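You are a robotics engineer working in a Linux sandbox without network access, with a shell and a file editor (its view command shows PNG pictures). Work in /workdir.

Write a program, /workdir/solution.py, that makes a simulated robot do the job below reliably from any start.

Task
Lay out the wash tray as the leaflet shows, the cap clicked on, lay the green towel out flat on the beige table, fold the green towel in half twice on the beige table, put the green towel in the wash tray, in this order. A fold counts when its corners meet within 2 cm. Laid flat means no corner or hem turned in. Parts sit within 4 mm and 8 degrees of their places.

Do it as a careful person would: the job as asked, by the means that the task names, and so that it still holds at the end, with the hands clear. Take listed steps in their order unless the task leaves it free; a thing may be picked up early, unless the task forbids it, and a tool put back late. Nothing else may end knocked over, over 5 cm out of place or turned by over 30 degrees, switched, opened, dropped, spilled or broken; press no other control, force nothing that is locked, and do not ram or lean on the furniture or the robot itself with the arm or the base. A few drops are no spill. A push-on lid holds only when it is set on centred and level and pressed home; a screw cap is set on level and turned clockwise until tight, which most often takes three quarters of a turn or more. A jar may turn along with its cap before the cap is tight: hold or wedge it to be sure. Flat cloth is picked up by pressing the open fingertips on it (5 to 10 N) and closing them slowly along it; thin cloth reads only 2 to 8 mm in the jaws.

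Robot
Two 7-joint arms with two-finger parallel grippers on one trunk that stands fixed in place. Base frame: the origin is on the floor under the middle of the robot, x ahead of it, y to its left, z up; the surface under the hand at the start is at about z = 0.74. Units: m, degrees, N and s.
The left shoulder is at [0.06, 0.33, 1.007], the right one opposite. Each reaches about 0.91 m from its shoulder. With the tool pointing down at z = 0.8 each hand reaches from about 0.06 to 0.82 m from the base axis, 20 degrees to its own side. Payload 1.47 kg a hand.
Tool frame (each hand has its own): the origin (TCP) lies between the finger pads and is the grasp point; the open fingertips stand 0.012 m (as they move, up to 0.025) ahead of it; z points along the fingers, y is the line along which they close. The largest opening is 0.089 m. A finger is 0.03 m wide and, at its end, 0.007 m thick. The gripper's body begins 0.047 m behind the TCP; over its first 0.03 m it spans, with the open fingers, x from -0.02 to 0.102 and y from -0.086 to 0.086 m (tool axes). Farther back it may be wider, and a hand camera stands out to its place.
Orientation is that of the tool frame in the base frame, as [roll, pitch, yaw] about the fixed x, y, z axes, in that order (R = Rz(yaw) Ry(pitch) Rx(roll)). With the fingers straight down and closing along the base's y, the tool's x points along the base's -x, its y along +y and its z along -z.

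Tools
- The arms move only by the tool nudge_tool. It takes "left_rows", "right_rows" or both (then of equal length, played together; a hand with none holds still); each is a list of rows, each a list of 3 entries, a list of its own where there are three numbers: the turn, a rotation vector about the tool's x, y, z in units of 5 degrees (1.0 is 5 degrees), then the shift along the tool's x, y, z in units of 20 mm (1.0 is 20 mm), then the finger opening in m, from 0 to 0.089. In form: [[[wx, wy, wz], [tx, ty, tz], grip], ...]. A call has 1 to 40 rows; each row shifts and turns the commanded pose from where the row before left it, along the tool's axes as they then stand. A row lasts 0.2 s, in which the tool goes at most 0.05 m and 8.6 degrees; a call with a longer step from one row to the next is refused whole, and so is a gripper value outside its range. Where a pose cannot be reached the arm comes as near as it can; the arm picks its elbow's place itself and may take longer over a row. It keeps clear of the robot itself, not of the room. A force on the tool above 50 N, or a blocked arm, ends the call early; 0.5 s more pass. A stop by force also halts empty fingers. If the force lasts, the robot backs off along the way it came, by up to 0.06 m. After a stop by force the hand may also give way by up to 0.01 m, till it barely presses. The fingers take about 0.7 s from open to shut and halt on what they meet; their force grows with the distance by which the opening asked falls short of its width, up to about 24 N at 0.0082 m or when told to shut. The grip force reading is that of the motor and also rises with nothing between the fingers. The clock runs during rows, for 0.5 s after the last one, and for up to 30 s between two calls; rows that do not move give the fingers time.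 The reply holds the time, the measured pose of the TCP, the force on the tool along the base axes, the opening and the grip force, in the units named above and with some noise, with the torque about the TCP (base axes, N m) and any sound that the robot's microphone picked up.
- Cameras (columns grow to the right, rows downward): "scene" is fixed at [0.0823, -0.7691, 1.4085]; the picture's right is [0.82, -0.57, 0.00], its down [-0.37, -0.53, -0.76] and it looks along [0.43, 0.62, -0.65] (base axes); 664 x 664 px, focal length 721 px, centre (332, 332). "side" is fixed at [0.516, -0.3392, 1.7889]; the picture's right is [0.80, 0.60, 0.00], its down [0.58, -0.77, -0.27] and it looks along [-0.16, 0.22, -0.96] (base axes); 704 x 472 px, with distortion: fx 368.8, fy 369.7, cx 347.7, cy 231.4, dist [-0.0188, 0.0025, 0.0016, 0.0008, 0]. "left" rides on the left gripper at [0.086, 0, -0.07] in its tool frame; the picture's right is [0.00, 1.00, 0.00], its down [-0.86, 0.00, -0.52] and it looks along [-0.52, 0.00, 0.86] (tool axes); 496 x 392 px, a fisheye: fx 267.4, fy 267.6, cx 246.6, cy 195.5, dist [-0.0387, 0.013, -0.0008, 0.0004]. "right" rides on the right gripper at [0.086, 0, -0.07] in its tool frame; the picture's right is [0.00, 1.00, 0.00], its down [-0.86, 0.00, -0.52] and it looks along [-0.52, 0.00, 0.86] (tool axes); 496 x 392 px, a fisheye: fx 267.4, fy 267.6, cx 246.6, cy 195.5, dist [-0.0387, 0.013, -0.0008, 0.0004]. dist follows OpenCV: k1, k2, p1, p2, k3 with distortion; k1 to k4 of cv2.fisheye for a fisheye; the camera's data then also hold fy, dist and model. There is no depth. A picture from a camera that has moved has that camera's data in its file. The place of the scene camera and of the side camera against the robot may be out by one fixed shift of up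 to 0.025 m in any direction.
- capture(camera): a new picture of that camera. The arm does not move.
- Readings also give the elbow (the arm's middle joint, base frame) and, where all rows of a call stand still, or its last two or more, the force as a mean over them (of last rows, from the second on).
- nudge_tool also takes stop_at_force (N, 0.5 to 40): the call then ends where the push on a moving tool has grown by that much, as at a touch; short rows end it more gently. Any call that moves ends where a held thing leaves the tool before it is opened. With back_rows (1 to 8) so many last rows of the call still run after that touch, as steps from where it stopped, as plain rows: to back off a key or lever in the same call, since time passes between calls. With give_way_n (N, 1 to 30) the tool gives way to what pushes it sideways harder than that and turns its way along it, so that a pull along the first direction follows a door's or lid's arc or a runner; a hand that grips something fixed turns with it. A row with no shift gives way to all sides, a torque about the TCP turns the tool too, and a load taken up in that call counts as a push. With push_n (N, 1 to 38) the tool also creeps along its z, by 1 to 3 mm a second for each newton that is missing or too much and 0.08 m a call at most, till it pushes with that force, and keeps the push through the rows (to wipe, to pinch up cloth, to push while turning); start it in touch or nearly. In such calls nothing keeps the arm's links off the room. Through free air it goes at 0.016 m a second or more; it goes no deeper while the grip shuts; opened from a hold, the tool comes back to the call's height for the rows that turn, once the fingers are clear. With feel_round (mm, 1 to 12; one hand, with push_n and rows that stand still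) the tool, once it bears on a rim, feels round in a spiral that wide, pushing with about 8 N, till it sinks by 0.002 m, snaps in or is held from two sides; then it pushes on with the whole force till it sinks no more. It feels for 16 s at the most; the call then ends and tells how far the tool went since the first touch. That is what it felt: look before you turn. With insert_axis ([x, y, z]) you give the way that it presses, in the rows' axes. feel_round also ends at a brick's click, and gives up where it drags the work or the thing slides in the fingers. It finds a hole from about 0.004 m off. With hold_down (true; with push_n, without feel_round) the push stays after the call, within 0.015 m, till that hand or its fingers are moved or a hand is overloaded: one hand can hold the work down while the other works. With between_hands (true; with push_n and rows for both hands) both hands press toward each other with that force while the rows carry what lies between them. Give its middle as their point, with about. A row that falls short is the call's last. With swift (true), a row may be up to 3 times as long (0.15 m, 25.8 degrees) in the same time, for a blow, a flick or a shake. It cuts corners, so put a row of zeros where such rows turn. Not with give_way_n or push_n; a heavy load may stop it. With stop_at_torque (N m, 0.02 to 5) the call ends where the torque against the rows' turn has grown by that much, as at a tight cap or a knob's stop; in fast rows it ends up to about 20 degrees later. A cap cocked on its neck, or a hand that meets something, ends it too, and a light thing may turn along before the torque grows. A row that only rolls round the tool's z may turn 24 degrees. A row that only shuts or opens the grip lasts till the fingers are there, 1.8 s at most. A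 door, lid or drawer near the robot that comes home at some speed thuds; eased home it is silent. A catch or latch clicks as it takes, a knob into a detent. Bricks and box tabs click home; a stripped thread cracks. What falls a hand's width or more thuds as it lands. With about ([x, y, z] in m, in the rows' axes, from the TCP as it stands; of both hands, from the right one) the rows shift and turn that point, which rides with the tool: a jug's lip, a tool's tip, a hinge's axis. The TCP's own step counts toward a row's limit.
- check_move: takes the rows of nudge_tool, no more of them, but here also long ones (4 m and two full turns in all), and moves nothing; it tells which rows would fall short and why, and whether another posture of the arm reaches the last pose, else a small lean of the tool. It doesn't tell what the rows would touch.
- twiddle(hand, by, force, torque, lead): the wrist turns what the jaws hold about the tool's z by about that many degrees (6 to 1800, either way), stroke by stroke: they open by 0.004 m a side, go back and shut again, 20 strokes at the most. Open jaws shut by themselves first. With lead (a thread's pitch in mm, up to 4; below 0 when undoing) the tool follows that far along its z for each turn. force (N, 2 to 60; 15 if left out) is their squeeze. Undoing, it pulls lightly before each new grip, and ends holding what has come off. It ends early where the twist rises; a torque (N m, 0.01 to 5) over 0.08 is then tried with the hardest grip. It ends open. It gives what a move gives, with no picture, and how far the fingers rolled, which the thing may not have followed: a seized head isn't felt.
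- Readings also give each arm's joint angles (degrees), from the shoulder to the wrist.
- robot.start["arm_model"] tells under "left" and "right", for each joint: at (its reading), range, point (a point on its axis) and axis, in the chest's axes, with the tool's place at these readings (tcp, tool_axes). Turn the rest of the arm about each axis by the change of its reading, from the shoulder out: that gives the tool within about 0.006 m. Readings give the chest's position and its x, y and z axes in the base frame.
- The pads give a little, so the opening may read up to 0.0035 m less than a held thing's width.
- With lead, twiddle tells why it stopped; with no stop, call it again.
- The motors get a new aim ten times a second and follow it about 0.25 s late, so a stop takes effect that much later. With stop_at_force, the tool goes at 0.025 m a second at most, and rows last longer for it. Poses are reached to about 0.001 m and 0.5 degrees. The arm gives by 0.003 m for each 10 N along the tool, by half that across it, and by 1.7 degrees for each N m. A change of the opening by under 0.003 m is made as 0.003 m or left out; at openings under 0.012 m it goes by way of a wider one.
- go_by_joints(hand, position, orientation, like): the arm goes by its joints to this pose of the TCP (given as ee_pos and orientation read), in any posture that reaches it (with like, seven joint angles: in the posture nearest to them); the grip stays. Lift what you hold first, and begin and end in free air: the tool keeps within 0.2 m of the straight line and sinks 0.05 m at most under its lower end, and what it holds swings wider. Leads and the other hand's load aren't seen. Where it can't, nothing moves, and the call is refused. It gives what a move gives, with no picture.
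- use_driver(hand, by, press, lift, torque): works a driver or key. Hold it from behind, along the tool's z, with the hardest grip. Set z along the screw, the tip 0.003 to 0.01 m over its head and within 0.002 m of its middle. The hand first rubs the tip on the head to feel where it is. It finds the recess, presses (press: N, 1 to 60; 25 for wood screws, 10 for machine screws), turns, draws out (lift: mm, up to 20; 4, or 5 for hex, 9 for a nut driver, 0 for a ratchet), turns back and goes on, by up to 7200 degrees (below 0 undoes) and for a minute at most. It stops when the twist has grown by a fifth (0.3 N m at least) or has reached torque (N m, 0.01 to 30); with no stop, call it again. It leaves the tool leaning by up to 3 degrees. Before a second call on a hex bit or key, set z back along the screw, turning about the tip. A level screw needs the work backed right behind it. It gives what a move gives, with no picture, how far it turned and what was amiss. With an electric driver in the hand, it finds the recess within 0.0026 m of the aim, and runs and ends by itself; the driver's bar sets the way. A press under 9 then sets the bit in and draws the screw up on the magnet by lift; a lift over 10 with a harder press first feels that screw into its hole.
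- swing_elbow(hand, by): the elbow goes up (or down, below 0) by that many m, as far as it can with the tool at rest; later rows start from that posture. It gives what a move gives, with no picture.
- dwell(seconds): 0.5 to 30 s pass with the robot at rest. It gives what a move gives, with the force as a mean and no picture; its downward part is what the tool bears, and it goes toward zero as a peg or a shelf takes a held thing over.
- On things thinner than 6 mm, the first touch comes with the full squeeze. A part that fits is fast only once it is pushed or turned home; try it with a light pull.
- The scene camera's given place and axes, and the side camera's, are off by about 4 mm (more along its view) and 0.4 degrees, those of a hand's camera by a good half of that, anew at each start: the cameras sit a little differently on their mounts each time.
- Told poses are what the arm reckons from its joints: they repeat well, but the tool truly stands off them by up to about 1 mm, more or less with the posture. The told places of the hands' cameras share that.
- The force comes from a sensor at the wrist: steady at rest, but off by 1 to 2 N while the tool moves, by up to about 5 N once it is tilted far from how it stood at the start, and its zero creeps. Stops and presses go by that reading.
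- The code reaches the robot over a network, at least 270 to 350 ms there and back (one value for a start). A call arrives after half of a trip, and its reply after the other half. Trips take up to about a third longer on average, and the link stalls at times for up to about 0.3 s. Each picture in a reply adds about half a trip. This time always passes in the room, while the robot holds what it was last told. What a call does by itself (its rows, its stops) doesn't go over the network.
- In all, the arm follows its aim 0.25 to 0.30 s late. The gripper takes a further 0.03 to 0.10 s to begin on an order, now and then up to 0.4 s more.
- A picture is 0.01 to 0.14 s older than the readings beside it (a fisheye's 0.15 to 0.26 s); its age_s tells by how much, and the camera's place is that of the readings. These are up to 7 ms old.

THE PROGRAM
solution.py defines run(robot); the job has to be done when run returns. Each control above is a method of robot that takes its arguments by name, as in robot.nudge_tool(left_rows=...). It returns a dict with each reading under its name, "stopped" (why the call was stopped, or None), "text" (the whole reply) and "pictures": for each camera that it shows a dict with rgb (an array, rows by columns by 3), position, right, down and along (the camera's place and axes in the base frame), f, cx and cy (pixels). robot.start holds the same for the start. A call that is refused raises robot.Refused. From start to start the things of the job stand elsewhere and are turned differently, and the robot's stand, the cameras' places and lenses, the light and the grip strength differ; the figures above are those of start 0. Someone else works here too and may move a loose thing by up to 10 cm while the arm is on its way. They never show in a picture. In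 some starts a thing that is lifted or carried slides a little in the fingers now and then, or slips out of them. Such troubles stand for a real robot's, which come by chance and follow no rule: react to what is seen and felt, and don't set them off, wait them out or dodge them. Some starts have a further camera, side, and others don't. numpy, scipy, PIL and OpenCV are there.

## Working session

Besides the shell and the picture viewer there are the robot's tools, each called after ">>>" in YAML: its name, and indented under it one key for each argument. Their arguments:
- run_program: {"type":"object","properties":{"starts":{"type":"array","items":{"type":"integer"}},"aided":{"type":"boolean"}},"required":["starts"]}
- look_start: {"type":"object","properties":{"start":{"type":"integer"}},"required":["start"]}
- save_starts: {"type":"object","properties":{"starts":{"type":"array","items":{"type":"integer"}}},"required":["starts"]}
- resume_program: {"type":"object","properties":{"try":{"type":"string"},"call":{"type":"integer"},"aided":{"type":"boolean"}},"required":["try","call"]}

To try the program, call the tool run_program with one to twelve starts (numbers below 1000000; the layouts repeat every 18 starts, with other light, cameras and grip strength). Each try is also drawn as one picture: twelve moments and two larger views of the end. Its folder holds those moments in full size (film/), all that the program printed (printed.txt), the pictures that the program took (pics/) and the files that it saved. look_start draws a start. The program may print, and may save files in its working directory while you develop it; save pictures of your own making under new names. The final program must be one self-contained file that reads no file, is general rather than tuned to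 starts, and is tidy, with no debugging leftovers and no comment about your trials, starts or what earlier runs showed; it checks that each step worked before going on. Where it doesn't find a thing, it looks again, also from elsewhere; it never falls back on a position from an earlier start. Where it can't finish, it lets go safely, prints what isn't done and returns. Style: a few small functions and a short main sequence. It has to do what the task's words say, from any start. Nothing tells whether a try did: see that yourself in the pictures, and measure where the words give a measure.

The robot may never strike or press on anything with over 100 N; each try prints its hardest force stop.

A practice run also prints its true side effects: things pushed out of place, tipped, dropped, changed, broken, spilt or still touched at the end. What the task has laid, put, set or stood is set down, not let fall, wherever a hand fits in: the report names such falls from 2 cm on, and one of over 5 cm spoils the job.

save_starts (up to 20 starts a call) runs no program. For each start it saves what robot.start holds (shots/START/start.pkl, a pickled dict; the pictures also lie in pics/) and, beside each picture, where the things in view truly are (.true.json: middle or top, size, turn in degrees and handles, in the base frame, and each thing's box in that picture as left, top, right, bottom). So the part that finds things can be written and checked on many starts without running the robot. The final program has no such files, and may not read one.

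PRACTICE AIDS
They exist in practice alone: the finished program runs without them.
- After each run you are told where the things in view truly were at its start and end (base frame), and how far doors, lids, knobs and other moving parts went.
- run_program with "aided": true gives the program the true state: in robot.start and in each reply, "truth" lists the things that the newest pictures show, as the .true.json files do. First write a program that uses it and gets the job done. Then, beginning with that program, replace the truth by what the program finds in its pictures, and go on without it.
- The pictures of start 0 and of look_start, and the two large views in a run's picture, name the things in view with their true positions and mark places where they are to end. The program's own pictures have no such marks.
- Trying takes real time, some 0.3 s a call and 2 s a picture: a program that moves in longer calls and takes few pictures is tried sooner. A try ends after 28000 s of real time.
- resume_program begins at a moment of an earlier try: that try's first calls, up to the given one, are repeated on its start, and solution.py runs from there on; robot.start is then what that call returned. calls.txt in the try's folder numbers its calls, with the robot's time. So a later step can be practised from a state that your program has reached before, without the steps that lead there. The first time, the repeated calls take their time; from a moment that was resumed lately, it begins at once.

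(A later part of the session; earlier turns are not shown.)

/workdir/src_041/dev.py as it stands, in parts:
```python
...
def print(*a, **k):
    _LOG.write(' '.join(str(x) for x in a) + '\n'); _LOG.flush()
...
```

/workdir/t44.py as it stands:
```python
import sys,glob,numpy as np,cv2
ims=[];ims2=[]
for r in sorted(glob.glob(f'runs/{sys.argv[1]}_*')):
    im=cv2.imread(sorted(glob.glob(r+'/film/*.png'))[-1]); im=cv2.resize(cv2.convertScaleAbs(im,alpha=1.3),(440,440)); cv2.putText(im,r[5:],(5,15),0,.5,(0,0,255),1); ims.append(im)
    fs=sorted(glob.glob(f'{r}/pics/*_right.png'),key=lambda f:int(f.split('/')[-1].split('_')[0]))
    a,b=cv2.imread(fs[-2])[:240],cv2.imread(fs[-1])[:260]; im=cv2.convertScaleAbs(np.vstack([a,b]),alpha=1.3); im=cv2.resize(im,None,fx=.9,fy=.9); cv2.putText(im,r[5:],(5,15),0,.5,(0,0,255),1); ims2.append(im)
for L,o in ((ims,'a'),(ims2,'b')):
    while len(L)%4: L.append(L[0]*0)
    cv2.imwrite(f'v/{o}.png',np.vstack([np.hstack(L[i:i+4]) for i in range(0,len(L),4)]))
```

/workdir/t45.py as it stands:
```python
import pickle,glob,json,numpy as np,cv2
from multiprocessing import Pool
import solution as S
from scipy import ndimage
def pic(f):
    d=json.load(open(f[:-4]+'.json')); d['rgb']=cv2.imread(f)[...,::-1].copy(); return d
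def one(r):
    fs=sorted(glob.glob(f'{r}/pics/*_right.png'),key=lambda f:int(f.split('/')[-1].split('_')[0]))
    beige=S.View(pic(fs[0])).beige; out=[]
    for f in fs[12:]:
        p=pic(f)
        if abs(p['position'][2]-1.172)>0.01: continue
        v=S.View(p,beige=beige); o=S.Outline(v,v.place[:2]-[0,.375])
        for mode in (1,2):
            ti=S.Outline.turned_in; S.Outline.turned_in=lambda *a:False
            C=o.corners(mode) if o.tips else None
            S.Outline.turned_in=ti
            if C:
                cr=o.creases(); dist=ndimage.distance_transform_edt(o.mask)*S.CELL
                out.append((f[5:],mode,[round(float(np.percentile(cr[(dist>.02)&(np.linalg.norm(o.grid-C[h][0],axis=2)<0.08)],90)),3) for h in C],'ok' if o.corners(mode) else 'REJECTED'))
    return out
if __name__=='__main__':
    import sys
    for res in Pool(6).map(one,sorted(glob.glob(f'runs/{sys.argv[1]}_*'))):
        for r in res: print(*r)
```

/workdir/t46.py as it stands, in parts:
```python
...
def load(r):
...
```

```bash
cd /workdir; cat runs/042_*/printed.txt; python3 - <<'E'
import numpy as np
C={159:[[0.272, -0.206, 0.749], [0.272, -0.207, 0.755], [0.28, -0.204, 0.763], [0.28, -0.215, 0.769]],
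160:[[0.288, -0.254, 0.749], [0.283, -0.255, 0.757], [0.289, -0.254, 0.762], [0.29, -0.264, 0.772]],
161:[[0.281, -0.164, 0.77], [0.28, -0.154, 0.759], [0.273, -0.16, 0.755], [0.275, -0.16, 0.749]],
162:[[0.264, -0.262, 0.755], [0.272, -0.262, 0.749], [0.271, -0.27, 0.775], [0.272, -0.256, 0.762]],
163:[[0.281, -0.209, 0.749], [0.272, -0.21, 0.757], [0.273, -0.206, 0.763], [0.281, -0.214, 0.774]],
164:[[0.283, -0.254, 0.749], [0.278, -0.254, 0.758], [0.287, -0.254, 0.762], [0.284, -0.261, 0.774]],
165:[[0.276, -0.257, 0.755], [0.276, -0.256, 0.749], [0.282, -0.262, 0.772], [0.288, -0.253, 0.761]],
166:[[0.367, -0.321, 0.768], [0.377, -0.312, 0.759], [0.366, -0.332, 0.756], [0.366, -0.322, 0.749]],
167:[[0.385, -0.108, 0.749], [0.376, -0.11, 0.756], [0.384, -0.104, 0.761], [0.38, -0.119, 0.772]],
168:[[0.292, -0.206, 0.749], [0.292, -0.213, 0.755], [0.292, -0.204, 0.757], [0.286, -0.212, 0.776]],
169:[[0.382, -0.119, 0.749], [0.38, -0.118, 0.756], [0.383, -0.104, 0.759], [0.383, -0.112, 0.77]],
174:[[0.334, -0.155, 0.749], [0.336, -0.156, 0.757], [0.344, -0.155, 0.761], [0.336, -0.163, 0.775]]}
for k,c in C.items():
    c=np.array(c)*1000; c=c[np.argsort(c[:,2])]; print(k,round(np.linalg.norm(c[:,None,:2]-c[:,:2],axis=2).max(),1),(c-[*c[0,:2],740]).round().astype(int).tolist())
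E
python3 t44.py 042; python3 t45.py 042; cmp solution.py final_c.py && echo same
```

```text
159 12.0 [[0, 0, 9], [0, -1, 15], [8, 2, 23], [8, -9, 29]]
160 11.4 [[0, 0, 9], [-5, -1, 17], [1, 0, 22], [2, -10, 32]]
161 10.0 [[0, 0, 9], [-2, 0, 15], [5, 6, 19], [6, -4, 30]]
162 14.0 [[0, 0, 9], [-8, 0, 15], [0, 6, 22], [-1, -8, 35]]
163 11.3 [[0, 0, 9], [-9, -1, 17], [-8, 3, 23], [0, -5, 34]]
164 9.2 [[0, 0, 9], [-5, 0, 18], [4, 0, 22], [1, -7, 34]]
165 12.6 [[0, 0, 9], [0, -1, 15], [12, 3, 21], [6, -6, 32]]
166 22.8 [[0, 0, 9], [0, -10, 16], [11, 10, 19], [1, 1, 28]]
167 15.5 [[0, 0, 9], [-9, -2, 16], [-1, 4, 21], [-5, -11, 32]]
168 10.0 [[0, 0, 9], [0, -7, 15], [0, 2, 17], [-6, -6, 36]]
169 15.0 [[0, 0, 9], [-2, 1, 16], [1, 15, 19], [1, 7, 30]]
174 11.3 [[0, 0, 9], [2, -1, 17], [10, 0, 21], [2, -8, 35]]
042_start159/pics/312_right.png 1 [0.011, 0.011] ok
042_start159/pics/329_right.png 2 [0.039, 0.015] ok
042_start160/pics/316_right.png 1 [0.011, 0.016] ok
042_start160/pics/333_right.png 2 [0.039, 0.012] ok
042_start161/pics/484_right.png 1 [0.023, 0.018] ok
042_start161/pics/501_right.png 2 [0.031, 0.028] ok
042_start162/pics/461_right.png 1 [0.016, 0.026] ok
042_start162/pics/478_right.png 2 [0.024, 0.015] ok
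042_start163/pics/344_right.png 1 [0.015, 0.021] ok
042_start163/pics/361_right.png 2 [0.045, 0.021] ok
042_start164/pics/348_right.png 1 [0.011, 0.017] ok
042_start164/pics/365_right.png 2 [0.036, 0.013] ok
042_start165/pics/463_right.png 1 [0.025, 0.025] ok
042_start165/pics/480_right.png 2 [0.035, 0.015] ok
042_start166/pics/326_right.png 1 [0.027, 0.019] ok
042_start166/pics/343_right.png 2 [0.021, 0.017] ok
042_start167/pics/435_right.png 1 [0.019, 0.011] ok
042_start167/pics/452_right.png 2 [0.029, 0.012] ok
042_start168/pics/319_right.png 1 [0.013, 0.019] ok
042_start168/pics/336_right.png 2 [0.016, 0.021] ok
042_start169/pics/428_right.png 1 [0.01, 0.021] ok
042_start169/pics/445_right.png 2 [0.027, 0.023] ok
042_start174/pics/362_right.png 1 [0.009, 0.018] ok
042_start174/pics/364_right.png 1 [0.01, 0.016] ok
042_start174/pics/624_right.png 1 [0.011, 0.016] ok
042_start174/pics/640_right.png 2 [0.023, 0.012] ok
same
```

View /workdir/v/a.png

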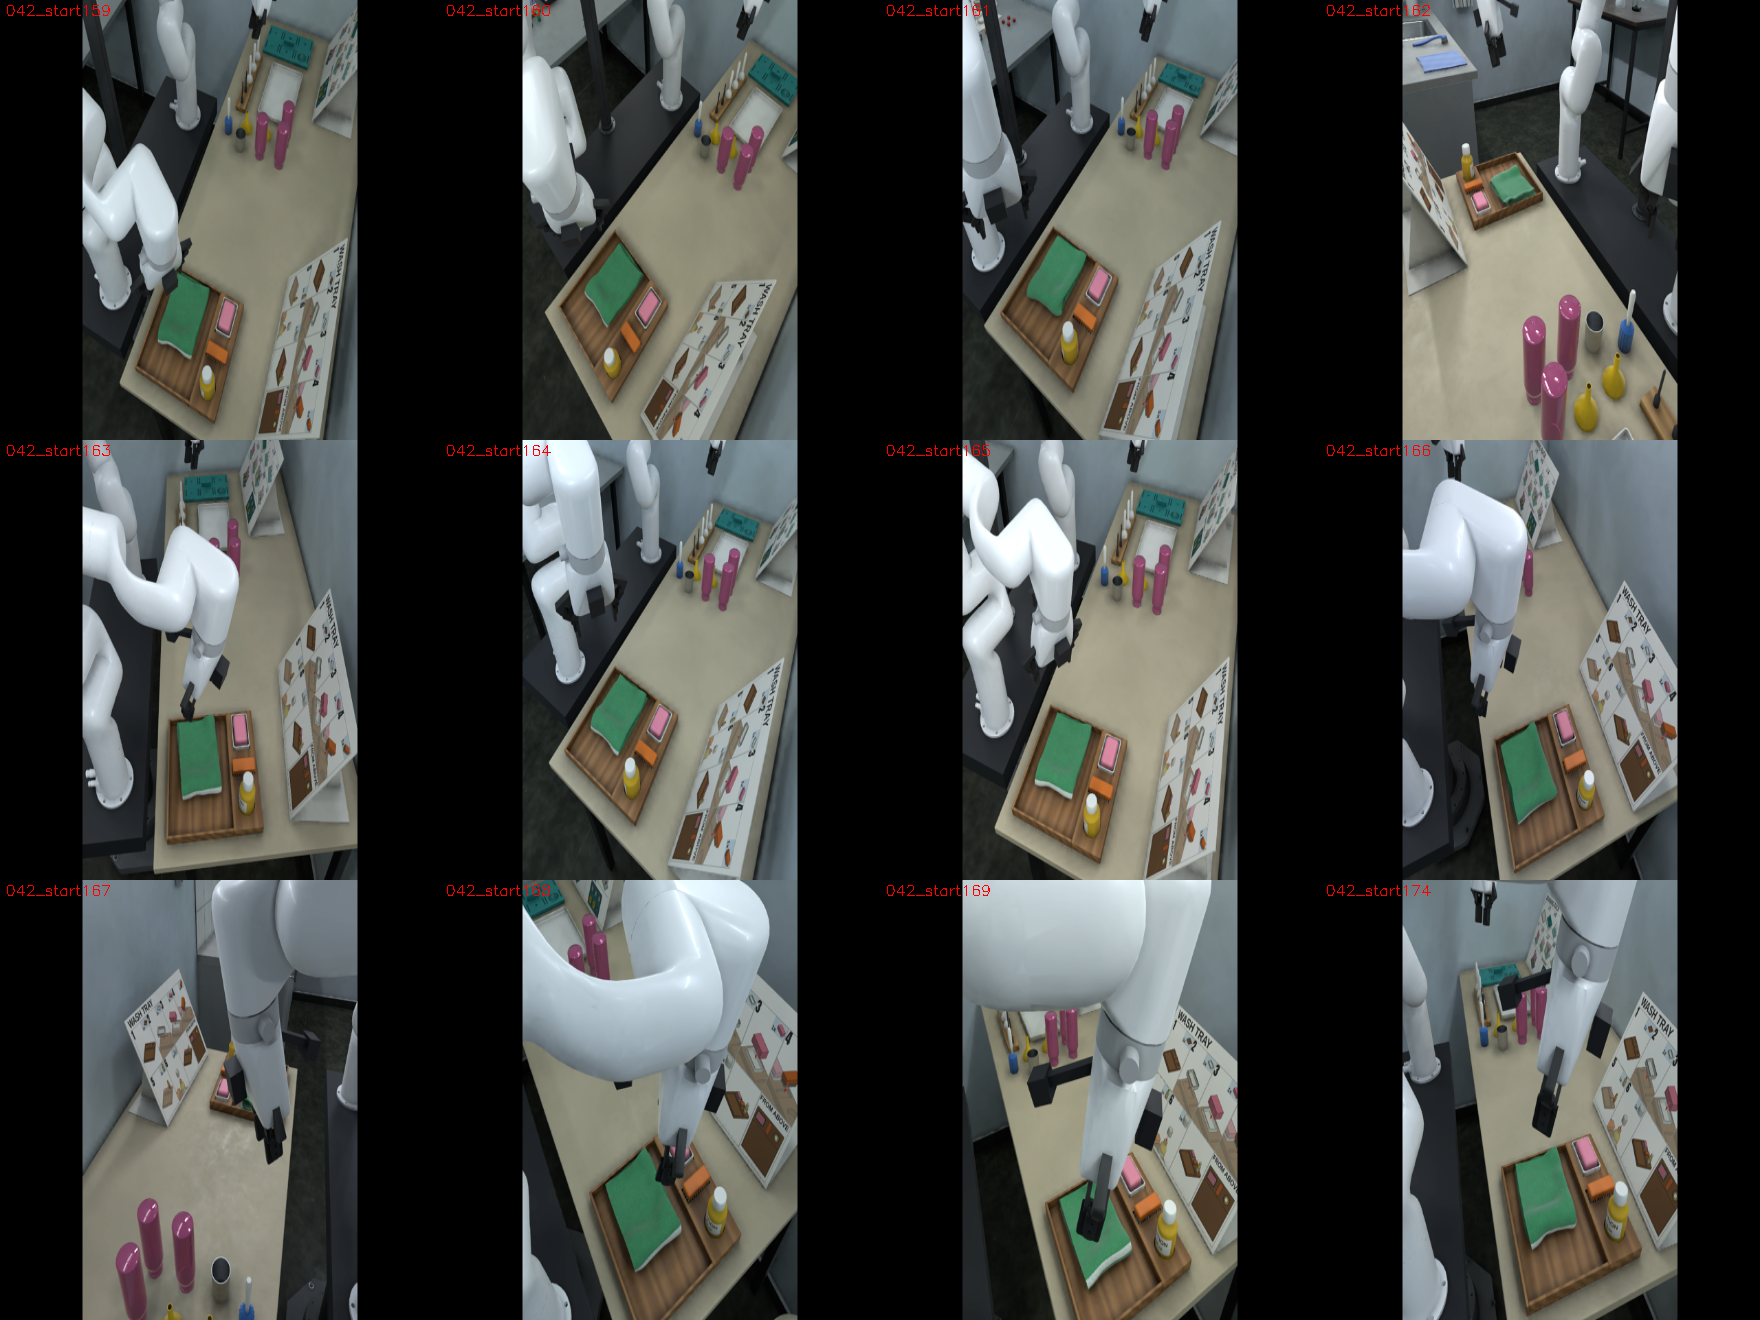

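View /workdir/v/b.png

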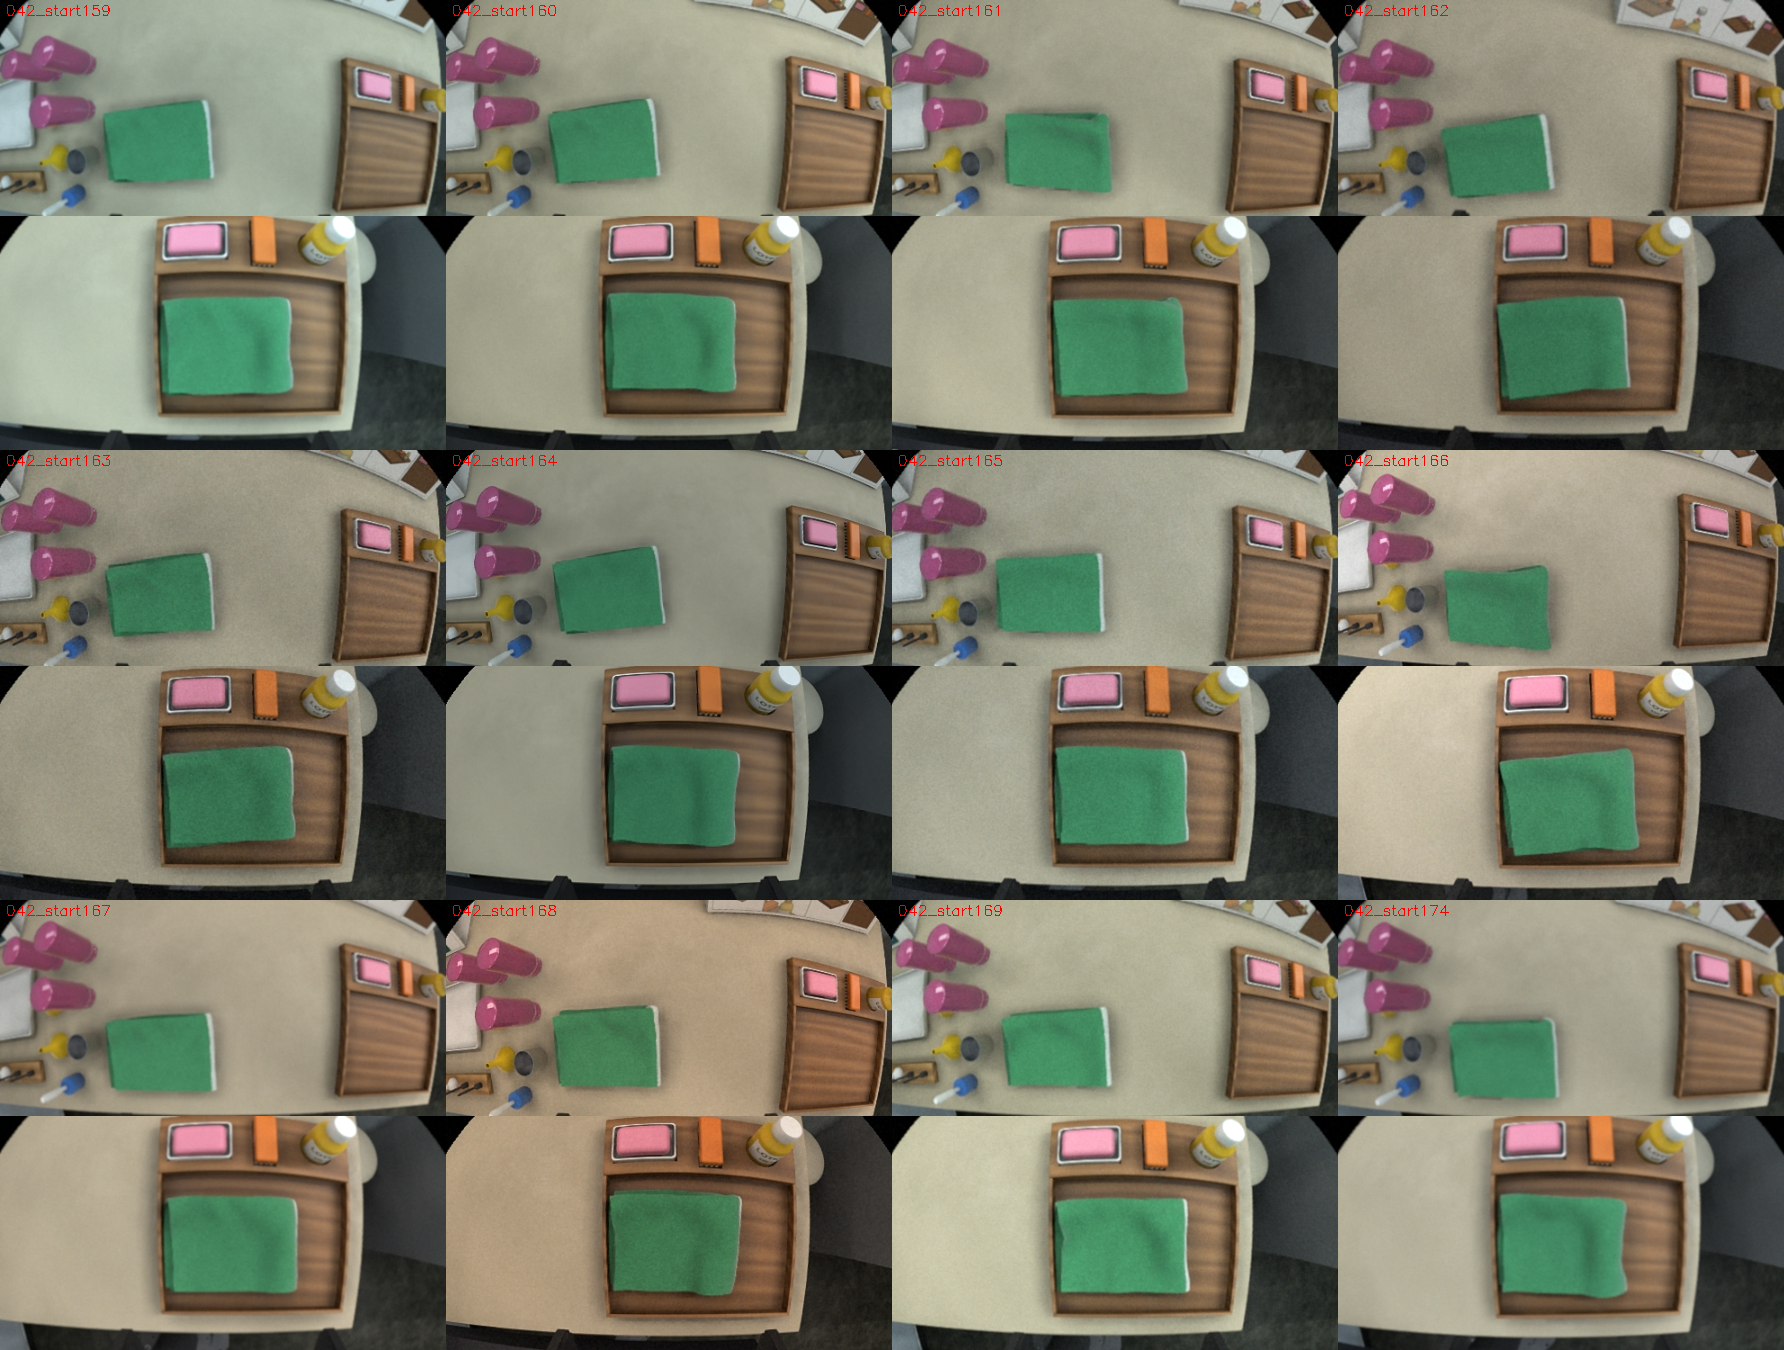

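```bash
cd /workdir; cat > t51.py <<'E'
import glob,json,numpy as np,cv2
num=lambda f:int(f.split('/')[-1].split('_')[0])
for r in sorted(glob.glob('runs/04[012]_*'),key=lambda r:(int(r.split('start')[1])%18,r)):
    fs=sorted(glob.glob(r+'/pics/*_right.json')+glob.glob(r+'/pics/*_left.json'),key=num)
    z=[json.load(open(f))['position'][2] for f in fs]
    k=next(i for i in range(12,len(fs)) if abs(z[i]-1.172)<.004 and 'right' in fs[i] and json.load(open(fs[i]))['right'][1]<-.99 and json.load(open(fs[i]))['along'][0]<-.2)
    print(int(r.split('start')[1])%18,r[5:],'layout pics',k,'first towel pic',num(fs[k]),'towel pics',len(fs)-k)
E
python3 t51.py; grep -n "def put\b\|def put(" -A42 solution.py
```

```text
0 040_start126 layout pics 47 first towel pic 233 towel pics 11
0 042_start162 layout pics 51 first towel pic 253 towel pics 20
1 041_start145 layout pics 49 first towel pic 242 towel pics 12
1 042_start163 layout pics 49 first towel pic 243 towel pics 11
2 040_start128 layout pics 49 first towel pic 242 towel pics 11
2 041_start146 layout pics 49 first towel pic 242 towel pics 12
2 042_start164 layout pics 49 first towel pic 243 towel pics 11
3 041_start147 layout pics 53 first towel pic 253 towel pics 12
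3 042_start165 layout pics 45 first towel pic 228 towel pics 17
4 040_start130 layout pics 49 first towel pic 242 towel pics 9
4 041_start148 layout pics 43 first towel pic 218 towel pics 10
4 042_start166 layout pics 49 first towel pic 241 towel pics 9
5 040_start131 layout pics 45 first towel pic 233 towel pics 21
5 041_start149 layout pics 51 first towel pic 261 towel pics 12
5 042_start167 layout pics 54 first towel pic 278 towel pics 13
6 041_start150 layout pics 52 first towel pic 250 towel pics 12
6 042_start168 layout pics 43 first towel pic 216 towel pics 11
7 041_start151 layout pics 53 first towel pic 280 towel pics 19
7 042_start169 layout pics 58 first towel pic 300 towel pics 12
8 041_start152 layout pics 45 first towel pic 236 towel pics 15
9 040_start135 layout pics 49 first towel pic 247 towel pics 11
9 041_start153 layout pics 53 first towel pic 269 towel pics 11
10 040_start136 layout pics 49 first towel pic 225 towel pics 38
10 041_start154 layout pics 43 first towel pic 210 towel pics 11
11 040_start119 layout pics 47 first towel pic 233 towel pics 12
11 041_start155 layout pics 47 first towel pic 234 towel pics 12
12 040_start120 layout pics 53 first towel pic 282 towel pics 13
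12 042_start174 layout pics 49 first towel pic 258 towel pics 28
13 040_start121 layout pics 43 first towel pic 215 towel pics 13
14 041_start158 layout pics 43 first towel pic 218 towel pics 10
15 040_start123 layout pics 47 first towel pic 224 towel pics 12
15 042_start159 layout pics 41 first towel pic 199 towel pics 11
16 040_start124 layout pics 43 first towel pic 214 towel pics 11
16 042_start160 layout pics 43 first towel pic 212 towel pics 11
17 040_start125 layout pics 72 first towel pic 335 towel pics 12
17 042_start161 layout pics 51 first towel pic 260 towel pics 18
843:    def put(self, part):
844-        """Moves the part till it is seen or heard to sit in its place, looking for it anew where it is lost."""
845-        self.bench.snapped = False
846-        for _ in range(12):
847-            if part.pose is None:
848-                self.bench.survey()
849-                self.take_stock(self.parts)
850-                if part.pose is None and part.shape is BOTTLE:
851-                    self.stand_up(part)
852-            elif self.bench.snapped if part.shape is CAP else self.seated(part):
853-                self.placed.append(part)
854-                return
855-            elif part.pose is not None:
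856-                self.shift(part)
857-        raise Failed(f"the {part.name} is not in its place")
858-
859-
860-def first_roomy(options, enough):
861-    """The first option whose room is enough, else the roomiest."""
862-    best = None
863-    for option in options:
864-        if option[0] >= enough:
865-            return option
866-        best = option if best is None or option[0] > best[0] else best
867-    return best
868-
869-
870-# ---------------------------------------------------------------- the towel in pictures
871-
872-SHORT, LONG = 0.270, 0.397
873-CELL = 0.002
874-# the least and the greatest depth, length and share of the whole area: flat, after each fold, and stowed
875-SIZES = [((0.260, 0.292), (0.380, 0.418), (1.0, 1.1)), ((0.122, 0.158), (0.380, 0.425), (0.5, 0.59)),
876-         ((0.122, 0.165), (0.185, 0.235), (0.26, 0.33)), ((0.105, 0.165), (0.160, 0.235), (0.215, 0.33))]
877-
878-
879-class Tip:
880-    """A corner of the towel's outline: its place, the ways of its two sides, and the bearing it points at."""
881-
882-    def __init__(self, ring, index):
883-        self.end, self.sides, anchors = ring[index], [], []
884-        for way in (1, -1):
885-            points = ring[(index + way * np.arange(6, 28)) % len(ring)]
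```

```bash
cd /workdir && cmp solution.py final_c.py && echo identical && python3 -m py_compile solution.py && echo compiles && wc -l solution.py && grep -nE "open\(|truth|pickle|imwrite|\.save\(|np\.load" solution.py | head
```

```text
identical
compiles
1408 solution.py
```

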